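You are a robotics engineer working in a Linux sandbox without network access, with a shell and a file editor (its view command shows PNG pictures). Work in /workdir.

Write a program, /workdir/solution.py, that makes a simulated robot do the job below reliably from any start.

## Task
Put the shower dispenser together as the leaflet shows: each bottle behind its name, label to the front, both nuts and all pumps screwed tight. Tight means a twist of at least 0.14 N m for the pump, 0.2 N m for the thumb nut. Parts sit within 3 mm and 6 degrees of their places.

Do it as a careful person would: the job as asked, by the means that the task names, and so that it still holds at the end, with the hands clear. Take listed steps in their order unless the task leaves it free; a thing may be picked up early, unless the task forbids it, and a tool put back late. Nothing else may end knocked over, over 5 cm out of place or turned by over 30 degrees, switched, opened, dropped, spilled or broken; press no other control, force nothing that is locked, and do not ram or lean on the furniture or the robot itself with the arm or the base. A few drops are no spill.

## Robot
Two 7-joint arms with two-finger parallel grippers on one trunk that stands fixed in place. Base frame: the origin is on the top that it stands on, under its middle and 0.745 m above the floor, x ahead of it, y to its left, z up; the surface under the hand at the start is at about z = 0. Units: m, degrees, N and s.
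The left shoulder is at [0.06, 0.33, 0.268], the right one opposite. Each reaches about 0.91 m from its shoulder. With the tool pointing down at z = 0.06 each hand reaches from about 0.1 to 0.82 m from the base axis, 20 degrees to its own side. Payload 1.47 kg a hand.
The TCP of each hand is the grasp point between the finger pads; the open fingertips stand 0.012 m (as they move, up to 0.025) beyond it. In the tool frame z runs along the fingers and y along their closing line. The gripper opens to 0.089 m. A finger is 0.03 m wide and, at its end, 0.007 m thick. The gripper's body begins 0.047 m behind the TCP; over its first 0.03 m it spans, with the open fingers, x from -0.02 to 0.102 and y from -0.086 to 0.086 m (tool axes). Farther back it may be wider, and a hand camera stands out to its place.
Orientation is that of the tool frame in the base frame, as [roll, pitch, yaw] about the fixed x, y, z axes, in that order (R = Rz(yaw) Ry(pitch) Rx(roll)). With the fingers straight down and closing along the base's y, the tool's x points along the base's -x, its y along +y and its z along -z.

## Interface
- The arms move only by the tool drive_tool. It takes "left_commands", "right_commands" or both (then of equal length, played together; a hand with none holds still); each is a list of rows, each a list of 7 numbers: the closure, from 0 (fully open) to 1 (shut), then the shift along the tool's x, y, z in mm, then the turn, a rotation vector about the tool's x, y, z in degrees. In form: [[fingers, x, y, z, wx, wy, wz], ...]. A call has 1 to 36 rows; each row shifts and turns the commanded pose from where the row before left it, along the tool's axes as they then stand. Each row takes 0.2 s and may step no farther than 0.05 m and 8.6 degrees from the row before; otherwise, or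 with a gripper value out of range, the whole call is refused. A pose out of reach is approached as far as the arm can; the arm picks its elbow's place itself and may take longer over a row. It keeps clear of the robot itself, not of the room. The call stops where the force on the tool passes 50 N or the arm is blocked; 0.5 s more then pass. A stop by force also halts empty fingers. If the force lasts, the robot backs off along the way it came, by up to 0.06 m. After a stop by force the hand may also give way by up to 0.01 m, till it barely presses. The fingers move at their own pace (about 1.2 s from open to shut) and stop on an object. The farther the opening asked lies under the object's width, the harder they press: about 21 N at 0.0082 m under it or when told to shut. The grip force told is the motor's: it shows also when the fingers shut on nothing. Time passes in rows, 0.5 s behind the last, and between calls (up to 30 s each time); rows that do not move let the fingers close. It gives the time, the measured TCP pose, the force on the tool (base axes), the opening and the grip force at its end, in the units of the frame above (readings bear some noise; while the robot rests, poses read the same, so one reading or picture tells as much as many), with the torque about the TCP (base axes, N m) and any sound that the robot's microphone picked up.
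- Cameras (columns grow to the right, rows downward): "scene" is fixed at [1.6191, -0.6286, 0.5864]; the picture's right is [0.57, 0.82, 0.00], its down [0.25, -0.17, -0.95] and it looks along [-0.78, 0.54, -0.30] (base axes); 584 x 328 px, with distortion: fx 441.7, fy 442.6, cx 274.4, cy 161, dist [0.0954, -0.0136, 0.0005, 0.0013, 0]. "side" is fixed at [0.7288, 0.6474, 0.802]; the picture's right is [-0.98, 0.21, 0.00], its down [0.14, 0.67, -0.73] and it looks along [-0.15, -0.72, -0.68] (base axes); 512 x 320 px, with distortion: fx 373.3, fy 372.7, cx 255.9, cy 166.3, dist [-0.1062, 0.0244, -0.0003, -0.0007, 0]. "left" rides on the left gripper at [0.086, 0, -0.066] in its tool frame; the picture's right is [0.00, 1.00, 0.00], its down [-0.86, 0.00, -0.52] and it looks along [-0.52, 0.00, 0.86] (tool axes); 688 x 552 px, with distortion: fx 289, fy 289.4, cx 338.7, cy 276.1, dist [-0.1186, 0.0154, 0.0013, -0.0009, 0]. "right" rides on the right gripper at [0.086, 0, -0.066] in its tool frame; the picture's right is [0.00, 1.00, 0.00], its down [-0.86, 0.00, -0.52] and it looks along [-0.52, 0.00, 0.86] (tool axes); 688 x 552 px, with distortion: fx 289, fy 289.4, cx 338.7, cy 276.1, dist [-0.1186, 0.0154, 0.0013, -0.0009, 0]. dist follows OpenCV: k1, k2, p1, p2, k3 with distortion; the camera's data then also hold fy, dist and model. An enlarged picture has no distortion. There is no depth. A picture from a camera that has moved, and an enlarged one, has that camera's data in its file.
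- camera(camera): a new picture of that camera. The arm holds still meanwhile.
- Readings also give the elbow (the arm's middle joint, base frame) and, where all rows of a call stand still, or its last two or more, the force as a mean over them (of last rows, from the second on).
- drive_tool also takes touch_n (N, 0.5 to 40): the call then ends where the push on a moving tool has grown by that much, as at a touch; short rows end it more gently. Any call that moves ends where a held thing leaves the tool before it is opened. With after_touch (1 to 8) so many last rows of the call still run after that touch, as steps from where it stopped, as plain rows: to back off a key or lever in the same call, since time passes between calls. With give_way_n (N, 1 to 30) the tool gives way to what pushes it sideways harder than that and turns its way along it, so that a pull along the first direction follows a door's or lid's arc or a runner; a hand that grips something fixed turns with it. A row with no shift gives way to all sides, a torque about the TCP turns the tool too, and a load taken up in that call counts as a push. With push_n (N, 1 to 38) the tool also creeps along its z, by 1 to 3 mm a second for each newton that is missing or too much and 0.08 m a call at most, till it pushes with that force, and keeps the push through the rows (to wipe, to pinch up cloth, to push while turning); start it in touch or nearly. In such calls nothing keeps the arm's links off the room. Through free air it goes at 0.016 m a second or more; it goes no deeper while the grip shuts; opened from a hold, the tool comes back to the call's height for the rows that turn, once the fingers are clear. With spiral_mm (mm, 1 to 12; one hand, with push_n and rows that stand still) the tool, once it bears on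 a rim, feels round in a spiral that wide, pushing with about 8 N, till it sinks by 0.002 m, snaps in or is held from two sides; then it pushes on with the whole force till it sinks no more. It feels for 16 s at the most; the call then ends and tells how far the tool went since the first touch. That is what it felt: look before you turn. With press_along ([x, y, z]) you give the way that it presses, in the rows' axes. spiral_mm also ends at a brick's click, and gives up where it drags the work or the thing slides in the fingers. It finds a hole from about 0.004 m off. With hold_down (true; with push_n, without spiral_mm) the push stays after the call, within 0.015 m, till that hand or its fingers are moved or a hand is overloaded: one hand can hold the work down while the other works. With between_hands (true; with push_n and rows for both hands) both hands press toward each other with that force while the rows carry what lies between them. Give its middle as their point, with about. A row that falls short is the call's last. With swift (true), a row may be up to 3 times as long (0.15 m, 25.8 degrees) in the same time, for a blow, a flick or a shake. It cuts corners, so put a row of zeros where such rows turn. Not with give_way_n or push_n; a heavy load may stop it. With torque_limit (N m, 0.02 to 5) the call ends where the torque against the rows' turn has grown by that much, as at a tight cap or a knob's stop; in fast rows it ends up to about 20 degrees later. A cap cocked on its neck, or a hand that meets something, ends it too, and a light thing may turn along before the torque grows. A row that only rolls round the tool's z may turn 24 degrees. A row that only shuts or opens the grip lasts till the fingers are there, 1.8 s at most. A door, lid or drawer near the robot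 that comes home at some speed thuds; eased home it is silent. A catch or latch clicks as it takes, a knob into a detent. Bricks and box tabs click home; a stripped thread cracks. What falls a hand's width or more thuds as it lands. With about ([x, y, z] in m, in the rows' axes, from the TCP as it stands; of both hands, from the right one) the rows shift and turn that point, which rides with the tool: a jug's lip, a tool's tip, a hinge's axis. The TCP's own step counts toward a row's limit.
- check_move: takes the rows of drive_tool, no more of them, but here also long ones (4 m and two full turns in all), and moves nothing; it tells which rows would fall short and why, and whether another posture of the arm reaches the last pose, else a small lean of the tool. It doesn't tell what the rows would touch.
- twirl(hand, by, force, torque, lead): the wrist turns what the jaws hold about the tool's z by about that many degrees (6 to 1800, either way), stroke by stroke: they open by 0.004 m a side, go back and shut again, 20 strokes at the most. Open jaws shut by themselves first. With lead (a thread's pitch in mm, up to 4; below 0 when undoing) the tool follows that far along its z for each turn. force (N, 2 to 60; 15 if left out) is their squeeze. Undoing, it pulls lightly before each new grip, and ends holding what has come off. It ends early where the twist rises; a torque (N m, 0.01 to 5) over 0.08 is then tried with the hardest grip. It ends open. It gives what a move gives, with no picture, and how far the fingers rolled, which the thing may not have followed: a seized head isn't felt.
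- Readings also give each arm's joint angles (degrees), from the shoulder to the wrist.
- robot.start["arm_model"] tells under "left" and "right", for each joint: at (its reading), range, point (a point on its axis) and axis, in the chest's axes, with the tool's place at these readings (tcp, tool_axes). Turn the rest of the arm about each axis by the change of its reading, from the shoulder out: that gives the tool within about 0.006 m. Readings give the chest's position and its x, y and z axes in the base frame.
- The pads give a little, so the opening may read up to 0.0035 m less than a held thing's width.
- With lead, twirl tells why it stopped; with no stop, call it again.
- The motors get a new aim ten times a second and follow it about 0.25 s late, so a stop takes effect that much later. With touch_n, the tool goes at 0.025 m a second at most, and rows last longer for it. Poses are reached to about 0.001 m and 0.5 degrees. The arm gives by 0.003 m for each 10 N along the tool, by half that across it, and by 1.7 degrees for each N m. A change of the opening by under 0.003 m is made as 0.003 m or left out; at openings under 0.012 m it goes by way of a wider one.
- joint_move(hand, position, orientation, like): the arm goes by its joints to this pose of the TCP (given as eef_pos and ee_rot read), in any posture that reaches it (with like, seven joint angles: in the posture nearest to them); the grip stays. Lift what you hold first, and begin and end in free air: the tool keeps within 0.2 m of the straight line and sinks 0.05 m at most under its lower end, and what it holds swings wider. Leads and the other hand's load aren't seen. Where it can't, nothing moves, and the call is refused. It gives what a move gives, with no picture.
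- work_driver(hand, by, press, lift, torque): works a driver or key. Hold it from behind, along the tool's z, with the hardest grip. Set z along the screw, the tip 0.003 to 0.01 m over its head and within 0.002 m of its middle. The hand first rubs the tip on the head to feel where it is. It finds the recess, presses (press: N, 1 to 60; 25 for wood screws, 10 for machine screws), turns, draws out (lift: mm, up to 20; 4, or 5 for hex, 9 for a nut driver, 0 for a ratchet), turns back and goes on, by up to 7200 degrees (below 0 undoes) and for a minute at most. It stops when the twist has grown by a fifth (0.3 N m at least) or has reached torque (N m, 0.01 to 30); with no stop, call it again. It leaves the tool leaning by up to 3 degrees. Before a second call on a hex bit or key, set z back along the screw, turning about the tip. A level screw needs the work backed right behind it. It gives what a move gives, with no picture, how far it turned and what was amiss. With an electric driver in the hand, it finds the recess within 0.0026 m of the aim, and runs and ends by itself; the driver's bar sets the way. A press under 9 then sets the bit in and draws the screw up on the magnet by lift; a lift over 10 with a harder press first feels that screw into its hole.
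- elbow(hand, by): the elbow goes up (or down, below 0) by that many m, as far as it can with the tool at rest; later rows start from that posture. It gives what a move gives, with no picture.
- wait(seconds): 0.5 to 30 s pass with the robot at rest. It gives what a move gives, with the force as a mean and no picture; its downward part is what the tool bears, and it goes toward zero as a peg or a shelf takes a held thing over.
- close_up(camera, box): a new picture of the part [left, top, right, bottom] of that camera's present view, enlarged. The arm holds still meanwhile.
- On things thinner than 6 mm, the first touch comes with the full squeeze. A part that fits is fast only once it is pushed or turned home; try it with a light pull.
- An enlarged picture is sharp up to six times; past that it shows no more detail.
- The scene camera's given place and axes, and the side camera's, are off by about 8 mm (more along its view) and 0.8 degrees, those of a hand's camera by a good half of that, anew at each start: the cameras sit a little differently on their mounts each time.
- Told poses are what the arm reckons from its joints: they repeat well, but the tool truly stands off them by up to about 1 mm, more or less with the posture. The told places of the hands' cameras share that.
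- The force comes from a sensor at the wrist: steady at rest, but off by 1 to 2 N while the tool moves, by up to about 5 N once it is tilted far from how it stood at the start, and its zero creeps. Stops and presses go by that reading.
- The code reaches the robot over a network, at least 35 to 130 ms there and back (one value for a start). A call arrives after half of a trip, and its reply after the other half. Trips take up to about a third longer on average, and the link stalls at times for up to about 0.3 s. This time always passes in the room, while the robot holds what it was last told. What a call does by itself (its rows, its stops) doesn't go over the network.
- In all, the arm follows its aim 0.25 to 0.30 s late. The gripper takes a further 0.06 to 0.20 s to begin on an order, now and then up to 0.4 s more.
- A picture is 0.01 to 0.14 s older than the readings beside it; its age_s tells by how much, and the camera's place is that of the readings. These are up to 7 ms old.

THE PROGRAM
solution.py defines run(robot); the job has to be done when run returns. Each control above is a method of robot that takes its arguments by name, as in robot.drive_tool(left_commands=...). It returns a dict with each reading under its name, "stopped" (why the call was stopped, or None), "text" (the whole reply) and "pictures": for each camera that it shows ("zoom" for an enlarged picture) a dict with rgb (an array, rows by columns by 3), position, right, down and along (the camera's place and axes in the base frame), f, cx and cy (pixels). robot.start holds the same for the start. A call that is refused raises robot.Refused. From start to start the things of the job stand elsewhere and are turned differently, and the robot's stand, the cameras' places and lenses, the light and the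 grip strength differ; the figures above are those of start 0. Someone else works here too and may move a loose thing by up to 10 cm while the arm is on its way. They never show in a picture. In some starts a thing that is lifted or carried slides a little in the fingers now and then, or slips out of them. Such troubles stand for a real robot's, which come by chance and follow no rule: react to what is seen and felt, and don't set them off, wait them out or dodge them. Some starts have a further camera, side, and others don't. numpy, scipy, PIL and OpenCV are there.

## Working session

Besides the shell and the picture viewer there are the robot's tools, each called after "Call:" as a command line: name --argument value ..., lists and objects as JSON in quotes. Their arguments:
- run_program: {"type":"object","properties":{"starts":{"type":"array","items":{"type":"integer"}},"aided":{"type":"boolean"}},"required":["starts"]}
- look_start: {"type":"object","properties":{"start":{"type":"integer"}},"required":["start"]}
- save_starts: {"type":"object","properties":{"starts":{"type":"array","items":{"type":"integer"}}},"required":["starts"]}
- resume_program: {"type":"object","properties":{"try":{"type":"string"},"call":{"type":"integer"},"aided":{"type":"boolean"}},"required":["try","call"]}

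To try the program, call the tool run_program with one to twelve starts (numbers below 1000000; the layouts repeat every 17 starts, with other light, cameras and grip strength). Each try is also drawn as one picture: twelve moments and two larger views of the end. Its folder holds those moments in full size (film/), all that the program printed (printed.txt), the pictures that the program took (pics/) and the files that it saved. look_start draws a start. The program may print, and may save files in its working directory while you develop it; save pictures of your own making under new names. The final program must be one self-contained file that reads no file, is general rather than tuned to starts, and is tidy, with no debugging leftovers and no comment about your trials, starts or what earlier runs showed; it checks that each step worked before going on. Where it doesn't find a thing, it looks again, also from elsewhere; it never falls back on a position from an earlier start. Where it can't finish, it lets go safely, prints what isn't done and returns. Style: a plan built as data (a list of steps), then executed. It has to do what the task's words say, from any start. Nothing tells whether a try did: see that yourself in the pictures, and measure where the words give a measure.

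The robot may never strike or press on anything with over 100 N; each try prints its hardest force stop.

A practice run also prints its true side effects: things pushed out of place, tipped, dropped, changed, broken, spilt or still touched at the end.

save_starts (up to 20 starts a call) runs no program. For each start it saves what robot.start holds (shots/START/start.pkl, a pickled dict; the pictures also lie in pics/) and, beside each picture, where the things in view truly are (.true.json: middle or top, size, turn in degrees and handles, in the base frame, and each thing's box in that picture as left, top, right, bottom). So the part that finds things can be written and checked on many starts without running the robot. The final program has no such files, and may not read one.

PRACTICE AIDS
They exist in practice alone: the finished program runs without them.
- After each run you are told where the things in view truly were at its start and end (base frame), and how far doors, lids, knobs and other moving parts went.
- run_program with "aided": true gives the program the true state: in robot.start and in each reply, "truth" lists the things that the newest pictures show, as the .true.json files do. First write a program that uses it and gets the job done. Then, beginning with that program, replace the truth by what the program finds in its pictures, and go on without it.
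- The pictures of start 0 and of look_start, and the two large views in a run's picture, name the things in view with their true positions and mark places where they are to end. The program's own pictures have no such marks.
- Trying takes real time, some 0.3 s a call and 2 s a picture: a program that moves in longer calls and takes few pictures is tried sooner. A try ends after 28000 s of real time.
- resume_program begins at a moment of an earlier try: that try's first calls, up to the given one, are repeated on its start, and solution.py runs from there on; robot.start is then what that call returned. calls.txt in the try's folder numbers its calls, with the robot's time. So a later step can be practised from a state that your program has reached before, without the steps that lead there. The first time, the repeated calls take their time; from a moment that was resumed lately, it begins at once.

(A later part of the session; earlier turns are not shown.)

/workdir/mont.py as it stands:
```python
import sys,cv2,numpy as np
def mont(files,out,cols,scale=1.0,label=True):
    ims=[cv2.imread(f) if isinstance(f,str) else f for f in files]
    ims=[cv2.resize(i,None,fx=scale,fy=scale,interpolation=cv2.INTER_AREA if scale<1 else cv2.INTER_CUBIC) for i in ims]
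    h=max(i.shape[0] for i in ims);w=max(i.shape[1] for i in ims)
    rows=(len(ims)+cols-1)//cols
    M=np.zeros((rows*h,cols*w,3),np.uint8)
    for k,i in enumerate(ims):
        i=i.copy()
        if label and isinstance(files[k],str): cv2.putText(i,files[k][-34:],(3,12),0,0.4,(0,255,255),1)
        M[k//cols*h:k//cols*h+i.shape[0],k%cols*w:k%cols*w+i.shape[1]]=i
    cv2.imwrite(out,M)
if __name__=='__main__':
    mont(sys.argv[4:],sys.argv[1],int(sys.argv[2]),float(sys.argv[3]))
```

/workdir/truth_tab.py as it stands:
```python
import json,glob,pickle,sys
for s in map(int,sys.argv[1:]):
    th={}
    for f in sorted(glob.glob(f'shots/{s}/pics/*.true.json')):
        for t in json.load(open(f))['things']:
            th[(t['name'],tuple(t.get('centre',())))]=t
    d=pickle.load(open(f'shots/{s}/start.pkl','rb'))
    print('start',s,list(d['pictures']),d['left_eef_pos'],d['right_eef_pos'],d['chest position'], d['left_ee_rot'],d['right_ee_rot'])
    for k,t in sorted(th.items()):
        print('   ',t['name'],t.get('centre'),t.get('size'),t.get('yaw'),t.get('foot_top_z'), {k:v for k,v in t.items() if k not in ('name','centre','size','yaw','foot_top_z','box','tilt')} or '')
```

```bash
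cd /workdir && cat lib1.py && cat solution.py && python3 truth_tab.py 0 6 15 && ls runs/013_start0 runs/013_start0/pics runs/004_start0/pics && cat runs/013_start0/printed.txt | tail -50
```

```text
import numpy as np, cv2, pickle
from scipy.spatial.transform import Rotation as Rot
def Rof(rpy): return Rot.from_euler('xyz',rpy,degrees=True).as_matrix()
def Rz(d): return Rot.from_euler('z',d,degrees=True).as_matrix()
def down(yaw,pitch=0): return Rz(yaw)@np.diag([1.,-1,-1])@Rot.from_euler('y',pitch,degrees=True).as_matrix()
def wrap(a): return (a+180)%360-180
class Arm:
    def __init__(s,robot,h,sh):
        s.r=robot; s.h=h; s.sh=sh; s.g=0.; s.m=robot.start['arm_model'][h] if 'arm_model' in robot.start else None
        s.side=1 if h=='left' else -1
    def rd(s,k): return np.array(s.sh['last'][s.h+'_'+k])
    @property
    def p(s): return s.rd('eef_pos')
    @property
    def R(s): return Rof(s.rd('ee_rot'))
    def az(s,p): return np.degrees(np.arctan2(p[1]-0.33*s.side,p[0]-0.06))
    @property
    def yaw(s):
        R=s.R; y=np.degrees(np.arctan2(R[1,0],R[0,0])); e=s.az(s.p)+s.side*s.rd('joint angles')[6]
        return e+wrap(y-e)
    def show(s,tag=''):
        l=s.sh['last'];h=s.h
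        ex=[x for x in l['text'].split('\n') if not x.startswith(('t:','left_','right_','chest','left joints','right joints'))]
        print('%.0f'%l.get('t',0),h[0],tag,l[h+'_eef_pos'],l[h+'_ee_rot'],'F',l[h+'_contact_force'],'M',l[h+'_moment'],'op',l[h+'_opening'],l[h+'_finger_force'],'j',[round(x) for x in l[h+'_joint angles']][::2],' | '.join(ex))
    def call(s,name,tag='',**kw):
        s.sh['last']=getattr(s.r,name)(**kw); s.show(tag or name); return s.sh['last']
    def raw(s,rows,tag='raw',**kw): return s.call('drive_tool',tag,**{s.h+'_commands':[[float(x) for x in r] for r in rows]},**kw)
    def still(s,n=3,**kw): return s.raw([[s.g,0,0,0,0,0,0]]*n,'still',**kw)
    def grip(s,w):
        s.g=float(np.clip(1-w/0.0888,0,1)); return s.raw([[s.g,0,0,0,0,0,0]]*3,'grip')
    def go(s,p,yaw=None,pitch=0,step=0.04,ang=8,w=None,hold=2,exact=False,**kw):
        p=np.array(p,float); y0=s.yaw
        if w is not None: s.g=float(np.clip(1-w/0.0888,0,1))
        if yaw is None: yaw=y0
        elif not exact: a=s.az(p); yaw=a+wrap(yaw-a)
        p0,R0=s.p,s.R
        l0=Rot.from_matrix(down(y0).T@R0).as_rotvec(); l1=np.radians([0,pitch,0])
        n=max(1,int(np.ceil(max(np.linalg.norm(p-p0)/step,np.hypot(yaw-y0,np.degrees(np.linalg.norm(l1-l0)))/ang))))
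        rows=[];Rc=R0
        for i in range(1,n+1):
            Rn=down(y0+(yaw-y0)*i/n)@Rot.from_rotvec(l0+(l1-l0)*i/n).as_matrix()
            rows.append([s.g,*(Rc.T@(p-p0)/n*1000),*Rot.from_matrix(Rc.T@Rn).as_rotvec(degrees=True)]);Rc=Rn
        rows+=[[s.g,0,0,0,0,0,0]]*hold
        for i in range(0,len(rows),36):
            l=s.raw(rows[i:i+36],'go',**kw)
            if l['stopped']: break
        return l
    def fine(s,p,yaw,n=4):
        for i in range(n):
            s.go(p,yaw)
            if np.linalg.norm((s.p-p)[:2])<0.0004: break
    def zoom(s,P,half,pic=None,cam=None):
        cam=cam or s.h
        pic=pic or s.r.camera(camera=cam)['pictures'][cam]
        q=np.array([pic['right'],pic['down'],pic['along']])@(np.array(P)-pic['position'])
        K=np.array([[pic['f'],0,pic['cx']],[0,pic['fy'],pic['cy']],[0,0,1]])
        u,v=cv2.projectPoints(q[None],np.zeros(3),np.zeros(3),K,np.array(pic['dist']))[0].ravel()
        h,w=pic['rgb'].shape[:2]; hv=half*h/w
        u=np.clip(u,half,w-half);v=np.clip(v,hv,h-hv)
        r=s.r.close_up(camera=cam,box=[int(u-half),int(v-hv),int(u+half),int(v+hv)])
        s.sh['truth']=r.get('truth')
        return pic
def arms(robot):
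    sh={'last':robot.start}
    if 'left_eef_pos' not in robot.start: sh['last']=robot.wait(seconds=0.5)
    return Arm(robot,'left',sh),Arm(robot,'right',sh)
def truth(robot,name,cam='side'):
    t=robot.camera(camera=cam).get('truth')
    if isinstance(t,dict): t=t.get('things',t)
    out=[x for x in t if name in x['name']]
    for x in out: print('   TRUE',{k:v for k,v in x.items() if k not in('box','size')})
    return out
import numpy as np, cv2, pickle
from scipy.spatial.transform import Rotation as Rot
def Rof(rpy): return Rot.from_euler('xyz',rpy,degrees=True).as_matrix()
def Rz(d): return Rot.from_euler('z',d,degrees=True).as_matrix()
def down(yaw,pitch=0): return Rz(yaw)@np.diag([1.,-1,-1])@Rot.from_euler('y',pitch,degrees=True).as_matrix()
def wrap(a): return (a+180)%360-180
class Arm:
    def __init__(s,robot,h,sh):
        s.r=robot; s.h=h; s.sh=sh; s.g=0.; s.m=robot.start['arm_model'][h] if 'arm_model' in robot.start else None
        s.side=1 if h=='left' else -1
    def rd(s,k): return np.array(s.sh['last'][s.h+'_'+k])
    @property
    def p(s): return s.rd('eef_pos')
    @property
    def R(s): return Rof(s.rd('ee_rot'))
    def az(s,p): return np.degrees(np.arctan2(p[1]-0.33*s.side,p[0]-0.06))
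    @property
    def yaw(s):
        R=s.R; y=np.degrees(np.arctan2(R[1,0],R[0,0])); e=s.az(s.p)+s.side*s.rd('joint angles')[6]
        return e+wrap(y-e)
    def show(s,tag=''):
        l=s.sh['last'];h=s.h
        ex=[x for x in l['text'].split('\n') if not x.startswith(('t:','left_','right_','chest','left joints','right joints'))]
        print('%.0f'%l.get('t',0),h[0],tag,l[h+'_eef_pos'],l[h+'_ee_rot'],'F',l[h+'_contact_force'],'M',l[h+'_moment'],'op',l[h+'_opening'],l[h+'_finger_force'],'j',[round(x) for x in l[h+'_joint angles']][::2],' | '.join(ex))
    def call(s,name,tag='',**kw):
        s.sh['last']=getattr(s.r,name)(**kw); s.show(tag or name); return s.sh['last']
    def raw(s,rows,tag='raw',**kw): return s.call('drive_tool',tag,**{s.h+'_commands':[[float(x) for x in r] for r in rows]},**kw)
    def still(s,n=3,**kw): return s.raw([[s.g,0,0,0,0,0,0]]*n,'still',**kw)
    def grip(s,w):
        s.g=float(np.clip(1-w/0.0888,0,1)); return s.raw([[s.g,0,0,0,0,0,0]]*3,'grip')
    def go(s,p,yaw=None,pitch=0,step=0.04,ang=8,w=None,hold=2,exact=False,**kw):
        p=np.array(p,float); y0=s.yaw
        if w is not None: s.g=float(np.clip(1-w/0.0888,0,1))
        if yaw is None: yaw=y0
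        elif not exact: a=s.az(p); yaw=a+wrap(yaw-a)
        p0,R0=s.p,s.R
        l0=Rot.from_matrix(down(y0).T@R0).as_rotvec(); l1=np.radians([0,pitch,0])
        n=max(1,int(np.ceil(max(np.linalg.norm(p-p0)/step,np.hypot(yaw-y0,np.degrees(np.linalg.norm(l1-l0)))/ang))))
        rows=[];Rc=R0
        for i in range(1,n+1):
            Rn=down(y0+(yaw-y0)*i/n)@Rot.from_rotvec(l0+(l1-l0)*i/n).as_matrix()
            rows.append([s.g,*(Rc.T@(p-p0)/n*1000),*Rot.from_matrix(Rc.T@Rn).as_rotvec(degrees=True)]);Rc=Rn
        rows+=[[s.g,0,0,0,0,0,0]]*hold
        for i in range(0,len(rows),36):
            l=s.raw(rows[i:i+36],'go',**kw)
            if l['stopped']: break
        return l
    def fine(s,p,yaw,n=4):
        for i in range(n):
            s.go(p,yaw)
            if np.linalg.norm((s.p-p)[:2])<0.0004: break
    def zoom(s,P,half,pic=None,cam=None):
        cam=cam or s.h
        pic=pic or s.r.camera(camera=cam)['pictures'][cam]
        q=np.array([pic['right'],pic['down'],pic['along']])@(np.array(P)-pic['position'])
        K=np.array([[pic['f'],0,pic['cx']],[0,pic['fy'],pic['cy']],[0,0,1]])
        u,v=cv2.projectPoints(q[None],np.zeros(3),np.zeros(3),K,np.array(pic['dist']))[0].ravel()
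        h,w=pic['rgb'].shape[:2]; hv=half*h/w
        u=np.clip(u,half,w-half);v=np.clip(v,hv,h-hv)
        r=s.r.close_up(camera=cam,box=[int(u-half),int(v-hv),int(u+half),int(v+hv)])
        s.sh['truth']=r.get('truth')
        return pic
def arms(robot):
    sh={'last':robot.start}
    if 'left_eef_pos' not in robot.start: sh['last']=robot.wait(seconds=0.5)
    return Arm(robot,'left',sh),Arm(robot,'right',sh)
def truth(robot,name,cam='side'):
    t=robot.camera(camera=cam).get('truth')
    if isinstance(t,dict): t=t.get('things',t)
    out=[x for x in t if name in x['name']]
    for x in out: print('   TRUE',{k:v for k,v in x.items() if k not in('box','size')})
    return out
def tp(robot,y):
    t=robot.camera(camera='side').get('truth')
    for x in t:
        if x['name']=='pump' and abs(x['centre'][1]-y)<0.03: print('   TRUE',x['centre'],x['yaw'],x['tilt'],x['foot_top_z'])
def screw(robot,L,P,y0):
    sh=L.show; L.show=lambda *a:None
    L.go(P+[0,0,0.32],y0,exact=True)
    L.go(P+[0,0,0.29],y0)
    L.go(P+[0,0,0.19],y0,touch_n=4)
    L.fine(P+[0,0,0.185],y0)
    L.show=sh
    L.go(P+[0,0,0.16],y0,step=0.002,touch_n=3)
    if L.p[2]>0.176: L.still(3,push_n=4,spiral_mm=2)
    tp(robot,P[1])
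    for k in range(8):
        while L.yaw>-165:
            n=min(15,int(round((L.yaw+175)/6)))
            l=L.raw([[L.g,0,0,0,0,0,6]]*n,push_n=2,torque_limit=0.15)
            if l['stopped']: break
        if l['stopped']: break
        z=L.p[2]; y=L.yaw
        L.show=lambda *a:None
        L.grip(0.05)
        L.go(P+[0,0,0.215],y,exact=True)
        L.go(P+[0,0,0.215],y+180,exact=True)
        L.go(P+[0,0,z],y+180,exact=True,touch_n=4)
        L.grip(0)
        L.show=sh
    tp(robot,P[1])
    for i in range(5):
        l=L.raw([[L.g,0,0,0,0,0,1.5]]*2+[[L.g,0,0,0,0,0,0]]*3)
        if l['left_moment'][2]>0.2: break
    tp(robot,P[1])
    L.show=lambda *a:None
    L.grip(0.05)
    L.go(P+[0,0,0.25],L.yaw,exact=True)
    L.show=sh
def pick(L,x):
    sh=L.show; L.show=lambda *a:None
    L.go([x,0.24,0.25],-90,w=0.048)
    L.fine([x,0.24,0.195],-90)
    L.go([x,0.24,0.148],-90,touch_n=5)
    L.grip(0)
    L.go([x,0.24,0.27],-90,step=0.02)
    L.go([x,0.24,0.32],-90)
    L.show=sh
def run(robot):
    L,R=arms(robot)
    pick(L,0.56); screw(robot,L,np.array([0.5145,-0.03,0]),30)
    pick(L,0.485); screw(robot,L,np.array([0.515,-0.101,0]),90)
    pick(L,0.635); screw(robot,L,np.array([0.515,0.039,0]),-20)
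start 0 ['scene', 'right', 'left', 'side'] [0.3522, 0.1728, 0.3381] [0.4146, -0.2058, 0.3134] [0.0001, 0.0, 0.268] [180.0, 0.0, -179.9] [-179.9, 0.0, 180.0]
    beige work board [0.56, -0.03, 0.061] [0.72, 0.29, 0.121] 90.0 [0.0, 0.121] 
    dispenser holder [0.515, -0.03, 0.077] [0.28, 0.09, 0.136] 90.0 [0.009, 0.145] 
    hand soap bottle [0.642, -0.324, 0.075] [0.05, 0.05, 0.131] 167.0 [0.009, 0.14] 
    locking bar [0.655, -0.03, 0.024] [0.274, 0.044, 0.006] 90.0 [0.021, 0.027] 
    pump [0.485, 0.247, 0.091] [0.033, 0.048, 0.14] -180.0 [0.021, 0.161] 
    pump [0.56, 0.247, 0.091] [0.033, 0.048, 0.14] -180.0 [0.021, 0.161] 
    pump [0.635, 0.247, 0.091] [0.033, 0.048, 0.14] -180.0 [0.021, 0.161] 
    shampoo bottle [0.56, -0.288, 0.075] [0.05, 0.05, 0.131] 96.0 [0.009, 0.14] 
    shower dispenser leaflet [0.235, 0.001, 0.133] [0.42, 0.193, 0.265] 105.0 [0.0, 0.265] 
    shower gel bottle [0.47, -0.23, 0.075] [0.05, 0.05, 0.131] 82.0 [0.009, 0.14] 
    thumb nut [0.57, 0.16, 0.017] [0.025, 0.025, 0.016] 90.0 [0.009, 0.025] 
    thumb nut [0.65, 0.16, 0.017] [0.025, 0.025, 0.016] 90.0 [0.009, 0.025] 
start 6 ['scene', 'right', 'left', 'side'] [0.3635, 0.1464, 0.3688] [0.5498, -0.3303, 0.3572] [-0.0001, 0.0, 0.2683] [-180.0, 0.0, -179.9] [-180.0, 0.1, -180.0]
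    beige work board [0.445, 0.007, 0.061] [0.72, 0.29, 0.121] 45.0 [0.0, 0.121] 
    dispenser holder [0.414, 0.039, 0.077] [0.28, 0.09, 0.136] 45.0 [0.009, 0.145] 
    hand soap bottle [0.286, -0.28, 0.075] [0.05, 0.05, 0.131] 49.0 [0.009, 0.14] 
    locking bar [0.513, -0.06, 0.024] [0.274, 0.044, 0.006] 45.0 [0.021, 0.027] 
    pump [0.588, 0.256, 0.091] [0.033, 0.048, 0.14] 135.0 [0.021, 0.161] 
    pump [0.642, 0.203, 0.091] [0.033, 0.048, 0.14] 135.0 [0.021, 0.161] 
    pump [0.695, 0.15, 0.091] [0.033, 0.048, 0.14] 135.0 [0.021, 0.161] 
    shampoo bottle [0.263, -0.175, 0.075] [0.05, 0.05, 0.131] 51.0 [0.009, 0.14] 
    shower dispenser leaflet [0.269, 0.297, 0.133] [0.42, 0.193, 0.265] 67.0 [0.0, 0.265] 
    shower gel bottle [0.221, -0.064, 0.075] [0.05, 0.05, 0.131] 56.0 [0.009, 0.14] 
    thumb nut [0.587, 0.134, 0.017] [0.025, 0.025, 0.016] 45.0 [0.009, 0.025] 
    thumb nut [0.644, 0.093, 0.017] [0.025, 0.025, 0.016] 11.0 [0.009, 0.025] 
start 15 ['scene', 'right', 'left', 'side'] [0.3608, 0.1525, 0.3681] [0.3786, -0.5733, 0.292] [0.0, 0.0, 0.268] [-180.0, 0.1, 180.0] [-180.0, 0.0, 180.0]
    beige work board [0.488, 0.021, 0.061] [0.72, 0.29, 0.121] 135.0 [0.0, 0.121] 
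    dispenser holder [0.456, -0.011, 0.077] [0.28, 0.09, 0.136] 135.0 [0.009, 0.145] 
    hand soap bottle [0.775, -0.138, 0.075] [0.05, 0.05, 0.131] 139.0 [0.009, 0.14] 
    locking bar [0.555, 0.089, 0.024] [0.274, 0.044, 0.006] 135.0 [0.021, 0.027] 
    pump [0.239, 0.164, 0.091] [0.033, 0.048, 0.14] -135.0 [0.021, 0.161] 
    pump [0.292, 0.217, 0.091] [0.033, 0.048, 0.14] -135.0 [0.021, 0.161] 
    pump [0.345, 0.27, 0.091] [0.033, 0.048, 0.14] -135.0 [0.021, 0.161] 
    shampoo bottle [0.671, -0.161, 0.075] [0.05, 0.05, 0.131] 141.0 [0.009, 0.14] 
    shower dispenser leaflet [0.271, -0.186, 0.076] [0.42, 0.193, 0.265] 135.0 [-0.04, 0.191] 
    shower gel bottle [0.566, -0.184, 0.075] [0.05, 0.05, 0.131] 127.0 [0.009, 0.14] 
    thumb nut [0.361, 0.163, 0.017] [0.025, 0.025, 0.016] 135.0 [0.009, 0.025] 
    thumb nut [0.429, 0.225, 0.017] [0.025, 0.025, 0.016] 180.0 [0.009, 0.025] 
runs/004_start0/pics:
000_left.json
000_left.png
000_right.json
000_right.png
000_scene.json
000_scene.png
000_side.json
000_side.png
012_right.json
012_right.png
015_right.json
015_right.png
017_right.json
017_right.png
020_right.json
020_right.png
022_right.json
022_right.png
025_right.json
025_right.png
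027_right.json
027_right.png
029_right.json
029_right.png
032_right.json
032_right.png
034_right.json
034_right.png
037_right.json
037_right.png
039_right.json
039_right.png
042_right.json
042_right.png
044_right.json
044_right.png
047_right.json
047_right.png
049_right.json
049_right.png
052_right.json
052_right.png
054_right.json
054_right.png
057_right.json
057_right.png
059_right.json
059_right.png
061_right.json
061_right.png
064_right.json
064_right.png
066_right.json
066_right.png

runs/013_start0:
calls.txt
film
film.png
pics
printed.txt
solution.py

runs/013_start0/pics:
185_side.json
185_side.png
214_side.json
214_side.png
217_side.json
217_side.png
235_side.json
235_side.png
262_side.json
262_side.png
265_side.json
265_side.png
286_side.json
286_side.png
318_side.json
318_side.png
321_side.json
321_side.png
386 l go [0.5141, -0.0305, 0.1796] [-180.0, 0.0, 29.7] F [-0.2, 0.0, 0.4] M [0.0, -0.01, 0.01] op 0.0329 20.8 j [36, 3, -1, 69] stopped in row 5 (left hand): the force on the tool changed by as much as was asked; the commanded pose now lies on the row's line, as far along as the tool got
392 l still [0.5173, -0.0289, 0.1736] [-179.7, 0.1, 29.7] F [0.0, 0.0, 0.2] M [-0.02, 0.0, 0.01] op 0.0329 20.8 j [36, 3, -1, 69] the left tool went since the first touch: [0.0028, 0.0017, -0.006] | stopped in row 3 (left hand): it sank and bears again, or is held from two sides; the commanded pose is now the measured one
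   TRUE [0.509, -0.034, 0.116] -60.0 0 [0.046, 0.186]
396 l raw [0.5171, -0.0293, 0.1731] [179.7, 0.1, -60.1] F [-0.9, -0.7, 2.8] M [0.02, 0.03, 0.03] op 0.0329 21.4 j [24, 17, -8, -17] 
400 l raw [0.5169, -0.0293, 0.1722] [179.6, -0.5, -150.4] F [-1.8, -1.6, 2.0] M [-0.05, 0.05, 0.01] op 0.0329 21.1 j [12, 31, -15, -102] 
401 l raw [0.5168, -0.029, 0.172] [179.9, -0.6, -174.1] F [-0.9, 0.4, 0.5] M [-0.07, 0.04, 0.0] op 0.0329 20.7 j [9, 35, -18, -125] 
418 l raw [0.5147, -0.03, 0.171] [179.7, -0.1, -84.2] F [1.4, 2.3, 1.2] M [0.09, 0.17, 0.04] op 0.0329 21.2 j [19, 24, -11, -39] 
422 l raw [0.5139, -0.0297, 0.17] [179.7, 0.0, -174.1] F [0.7, 1.6, 0.9] M [0.3, 0.04, -0.02] op 0.0329 21.2 j [7, 38, -20, -123] 
439 l raw [0.5144, -0.0296, 0.17] [-179.8, 0.3, -84.0] F [0.2, 0.4, 2.4] M [0.04, 0.07, 0.02] op 0.0329 20.7 j [18, 25, -13, -37] 
443 l raw [0.5148, -0.0293, 0.169] [179.7, 0.1, -174.2] F [0.7, 1.4, 2.3] M [0.13, -0.08, 0.03] op 0.0329 20.7 j [6, 40, -21, -122] 
460 l raw [0.5143, -0.0296, 0.1686] [-179.8, 0.4, -84.2] F [1.7, 1.1, 0.9] M [0.08, -0.01, 0.03] op 0.0329 20.8 j [16, 27, -14, -37] 
463 l raw [0.5144, -0.0297, 0.1683] [179.6, 0.1, -141.5] F [1.1, 0.4, 0.6] M [0.0, 0.07, -0.09] op 0.0329 20.8 j [9, 36, -19, -91] stopped in row 11 (left hand): the torque grew by the amount asked; the commanded pose is now the measured one
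   TRUE [0.508, -0.035, 0.11] -50.0 1 [0.04, 0.181]
465 l raw [0.5146, -0.0294, 0.1683] [179.7, 0.0, -144.4] F [0.3, 0.5, 0.5] M [-0.04, 0.0, 0.03] op 0.0329 21.0 j [8, 37, -19, -94] 
466 l raw [0.5146, -0.0292, 0.1682] [179.7, 0.0, -146.6] F [0.3, 0.0, 0.1] M [0.0, 0.01, 0.23] op 0.0329 21.5 j [8, 37, -19, -96] 
   TRUE [0.508, -0.035, 0.11] -55.0 1 [0.04, 0.181]
500 l go [0.5156, -0.1015, 0.179] [-179.8, -0.3, 90.2] F [-0.4, -0.1, 0.7] M [0.04, -0.02, 0.0] op 0.0329 20.5 j [25, 27, -17, 143] stopped in row 6 (left hand): the force on the tool changed by as much as was asked; the commanded pose now lies on the row's line, as far along as the tool got
512 l still [0.5151, -0.0999, 0.1734] [-179.8, -0.1, 91.0] F [0.3, 0.1, 0.7] M [-0.02, 0.02, 0.02] op 0.0329 20.7 j [25, 25, -16, 143] the left tool went since the first touch: [-0.0003, 0.0018, -0.0057] | stopped in row 3 (left hand): it sank and bears again, or is held from two sides; the commanded pose is now the measured one
   TRUE [0.515, -0.109, 0.116] 1.0 1 [0.046, 0.187]
516 l raw [0.5155, -0.0996, 0.1725] [-179.6, 0.1, 1.0] F [1.4, 1.1, 2.8] M [0.16, -0.03, 0.04] op 0.0329 21.4 j [17, 38, -25, 58] 
519 l raw [0.5153, -0.0998, 0.1718] [-179.8, 0.1, -88.8] F [0.8, 0.8, 1.0] M [0.12, -0.12, 0.03] op 0.0329 20.4 j [9, 51, -35, -27] 
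523 l raw [0.5152, -0.0996, 0.171] [180.0, -0.3, -173.1] F [-0.4, 0.1, 0.6] M [-0.02, -0.04, 0.04] op 0.0329 20.8 j [4, 62, -44, -107] 
540 l raw [0.5144, -0.1, 0.1707] [179.8, -0.3, -82.7] F [1.2, 2.3, 1.2] M [0.05, 0.14, 0.04] op 0.0329 20.9 j [12, 46, -30, -23] 
544 l raw [0.5141, -0.1002, 0.1698] [179.6, -0.2, -173.1] F [-0.2, 2.5, 1.0] M [0.39, 0.07, 0.04] op 0.0329 20.9 j [6, 58, -40, -108] 
561 l raw [0.5149, -0.1004, 0.1691] [179.9, 0.1, -83.0] F [0.3, 0.8, 2.8] M [-0.02, 0.02, 0.01] op 0.0329 21.1 j [14, 42, -28, -24] 
564 l raw [0.5141, -0.1004, 0.168] [179.7, 0.1, -173.0] F [-0.5, 1.3, 1.0] M [0.16, 0.05, 0.0] op 0.0329 20.9 j [7, 55, -38, -109] 
582 l raw [0.5144, -0.1006, 0.1677] [179.7, 0.0, -76.6] F [0.6, 0.9, 0.8] M [-0.01, 0.13, -0.09] op 0.0329 21.1 j [16, 39, -25, -19] stopped in row 15 (left hand): the torque grew by the amount asked; the commanded pose is now the measured one
   TRUE [0.516, -0.109, 0.11] 14.0 1 [0.04, 0.181]
584 l raw [0.5149, -0.0997, 0.1678] [179.6, -0.1, -79.1] F [0.6, 0.7, 0.6] M [0.01, 0.03, 0.17] op 0.0329 20.7 j [16, 40, -26, -22] 
585 l raw [0.5148, -0.0999, 0.1677] [179.7, -0.1, -82.1] F [1.4, 1.9, 0.4] M [0.08, 0.01, 0.23] op 0.0329 20.8 j [15, 40, -26, -24] 
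   TRUE [0.515, -0.109, 0.11] 8.0 1 [0.04, 0.181]
623 l go [0.5154, 0.0396, 0.1735] [179.8, 0.4, -19.9] F [-0.1, 0.3, 0.3] M [0.05, -0.05, 0.02] op 0.0329 20.9 j [1, 35, -12, 21] stopped in row 8 (left hand): the force on the tool changed by as much as was asked; the commanded pose now lies on the row's line, as far along as the tool got
   TRUE [0.507, 0.042, 0.116] -110.0 0 [0.046, 0.186]
626 l raw [0.515, 0.0398, 0.1726] [179.6, -0.1, -110.0] F [-1.6, 0.9, 2.8] M [0.03, 0.1, 0.02] op 0.0329 20.4 j [-9, 48, -19, -64] 
629 l raw [0.5152, 0.0398, 0.1722] [179.7, -0.3, -175.9] F [-1.6, 1.3, 3.1] M [0.26, 0.02, 0.04] op 0.0329 20.7 j [-17, 58, -27, -125] 
647 l raw [0.5147, 0.0398, 0.172] [180.0, 0.4, -86.0] F [0.2, 0.8, 1.5] M [0.08, -0.06, 0.02] op 0.0329 20.4 j [-6, 44, -18, -41] 
650 l raw [0.5148, 0.0393, 0.1709] [179.5, -0.3, -176.0] F [-0.3, 1.2, 0.7] M [0.22, 0.06, 0.03] op 0.0329 20.7 j [-17, 59, -27, -125] 
668 l raw [0.5144, 0.0391, 0.1699] [-180.0, 0.0, -86.1] F [-0.6, 0.6, 1.4] M [0.06, 0.11, 0.01] op 0.0329 21.1 j [-7, 45, -18, -41] 
671 l raw [0.5151, 0.0394, 0.169] [179.6, 0.4, -176.0] F [-1.0, 1.7, 2.5] M [0.16, 0.05, -0.02] op 0.0329 20.9 j [-18, 59, -28, -124] 
688 l raw [0.5151, 0.0395, 0.1681] [179.7, 0.4, -86.0] F [-1.0, 1.1, 2.5] M [0.11, 0.13, 0.01] op 0.0329 20.7 j [-7, 45, -19, -41] 
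692 l raw [0.5149, 0.04, 0.1673] [179.5, 0.0, -176.0] F [-0.1, 1.7, 0.9] M [0.27, 0.01, 0.05] op 0.0329 21.0 j [-18, 60, -29, -124] 
707 l raw [0.5149, 0.0396, 0.1669] [-179.9, 0.2, -9.3] F [-0.2, -0.3, 0.9] M [-0.04, 0.02, 0.0] op 0.0329 21.1 j [1, 35, -13, 32] stopped in row 3 (left hand): the torque grew by the amount asked; the commanded pose is now the measured one
   TRUE [0.507, 0.04, 0.11] -99.0 1 [0.04, 0.181]
709 l raw [0.5152, 0.0401, 0.1669] [-180.0, 0.2, -11.9] F [-0.2, 0.2, 0.6] M [-0.01, -0.02, 0.2] op 0.0329 20.3 j [1, 36, -14, 30] 
711 l raw [0.5151, 0.0401, 0.1668] [-180.0, 0.1, -14.7] F [-0.2, 0.5, 0.6] M [-0.06, -0.03, 0.22] op 0.0329 21.1 j [0, 36, -14, 27] 
   TRUE [0.508, 0.041, 0.11] -104.0 0 [0.04, 0.181]
```

View /workdir/start0/pics/000_scene.png

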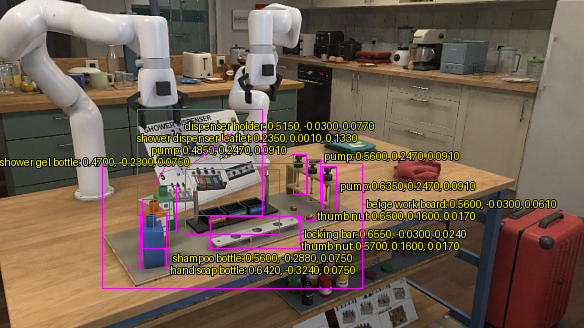

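```bash
cd /workdir && python3 mont.py v/a.png 3 0.9 runs/004_start0/pics/{012,017,022,029,037,047}_right.png && cat runs/004_start0/solution.py | tail -25
```

```text
    q=Rm@(np.array(P)-pic['position'])
    K=np.array([[pic['f'],0,pic['cx']],[0,pic['fy'],pic['cy']],[0,0,1]])
    u,v=cv2.projectPoints(q[None],np.zeros(3),np.zeros(3),K,np.array(pic['dist']))[0].ravel()
    h,w=pic['rgb'].shape[:2]
    hv=half*h/w
    u=np.clip(u,half,w-half);v=np.clip(v,hv,h-hv)
    r=a.r.close_up(camera=cam,box=[int(u-half),int(v-hv),int(u+half),int(v+hv)])
    return pic
def run(robot):
    a=A(robot); h='right'
    a.go('left',[0.35,0.45,0.36])
    a.go(h,[0.58,-0.03,0.30],down(170))
    a.still(h);a.still(h)
    a.last=robot.wait(seconds=1); a.show(h,'wait')
    a.go(h,[0.58,-0.03,0.30],down(170))
    a.go(h,[0.58,-0.03,0.30],down(170))
    a.last=robot.elbow(hand=h,by=0.2); a.show(h,'elbow'); print(a.last['text'])
    for z,ys in ((0.30,[170,110,50,-10,-70,-130]),(0.2,[-130,-70,-10,50,110,170])):
        for y in ys:
            a.go(h,[0.58,-0.03,z],down(y))
            robot.camera(camera=h)
    for p,y,t in (([0.5,-0.2,0.22],170,0),([0.5,0.1,0.22],170,0),([0.52,0.1,0.22],90,0),([0.55,-0.2,0.25],90,-20),([0.55,-0.03,0.25],0,20),([0.55,-0.2,0.22],0,0),([0.55,0.1,0.22],0,0)):
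        a.go(h,p,down(y,t)); robot.camera(camera=h)
    for g in (0.3,0.6,1.0,0):
        a.grip(h,g); robot.camera(camera=h)
```

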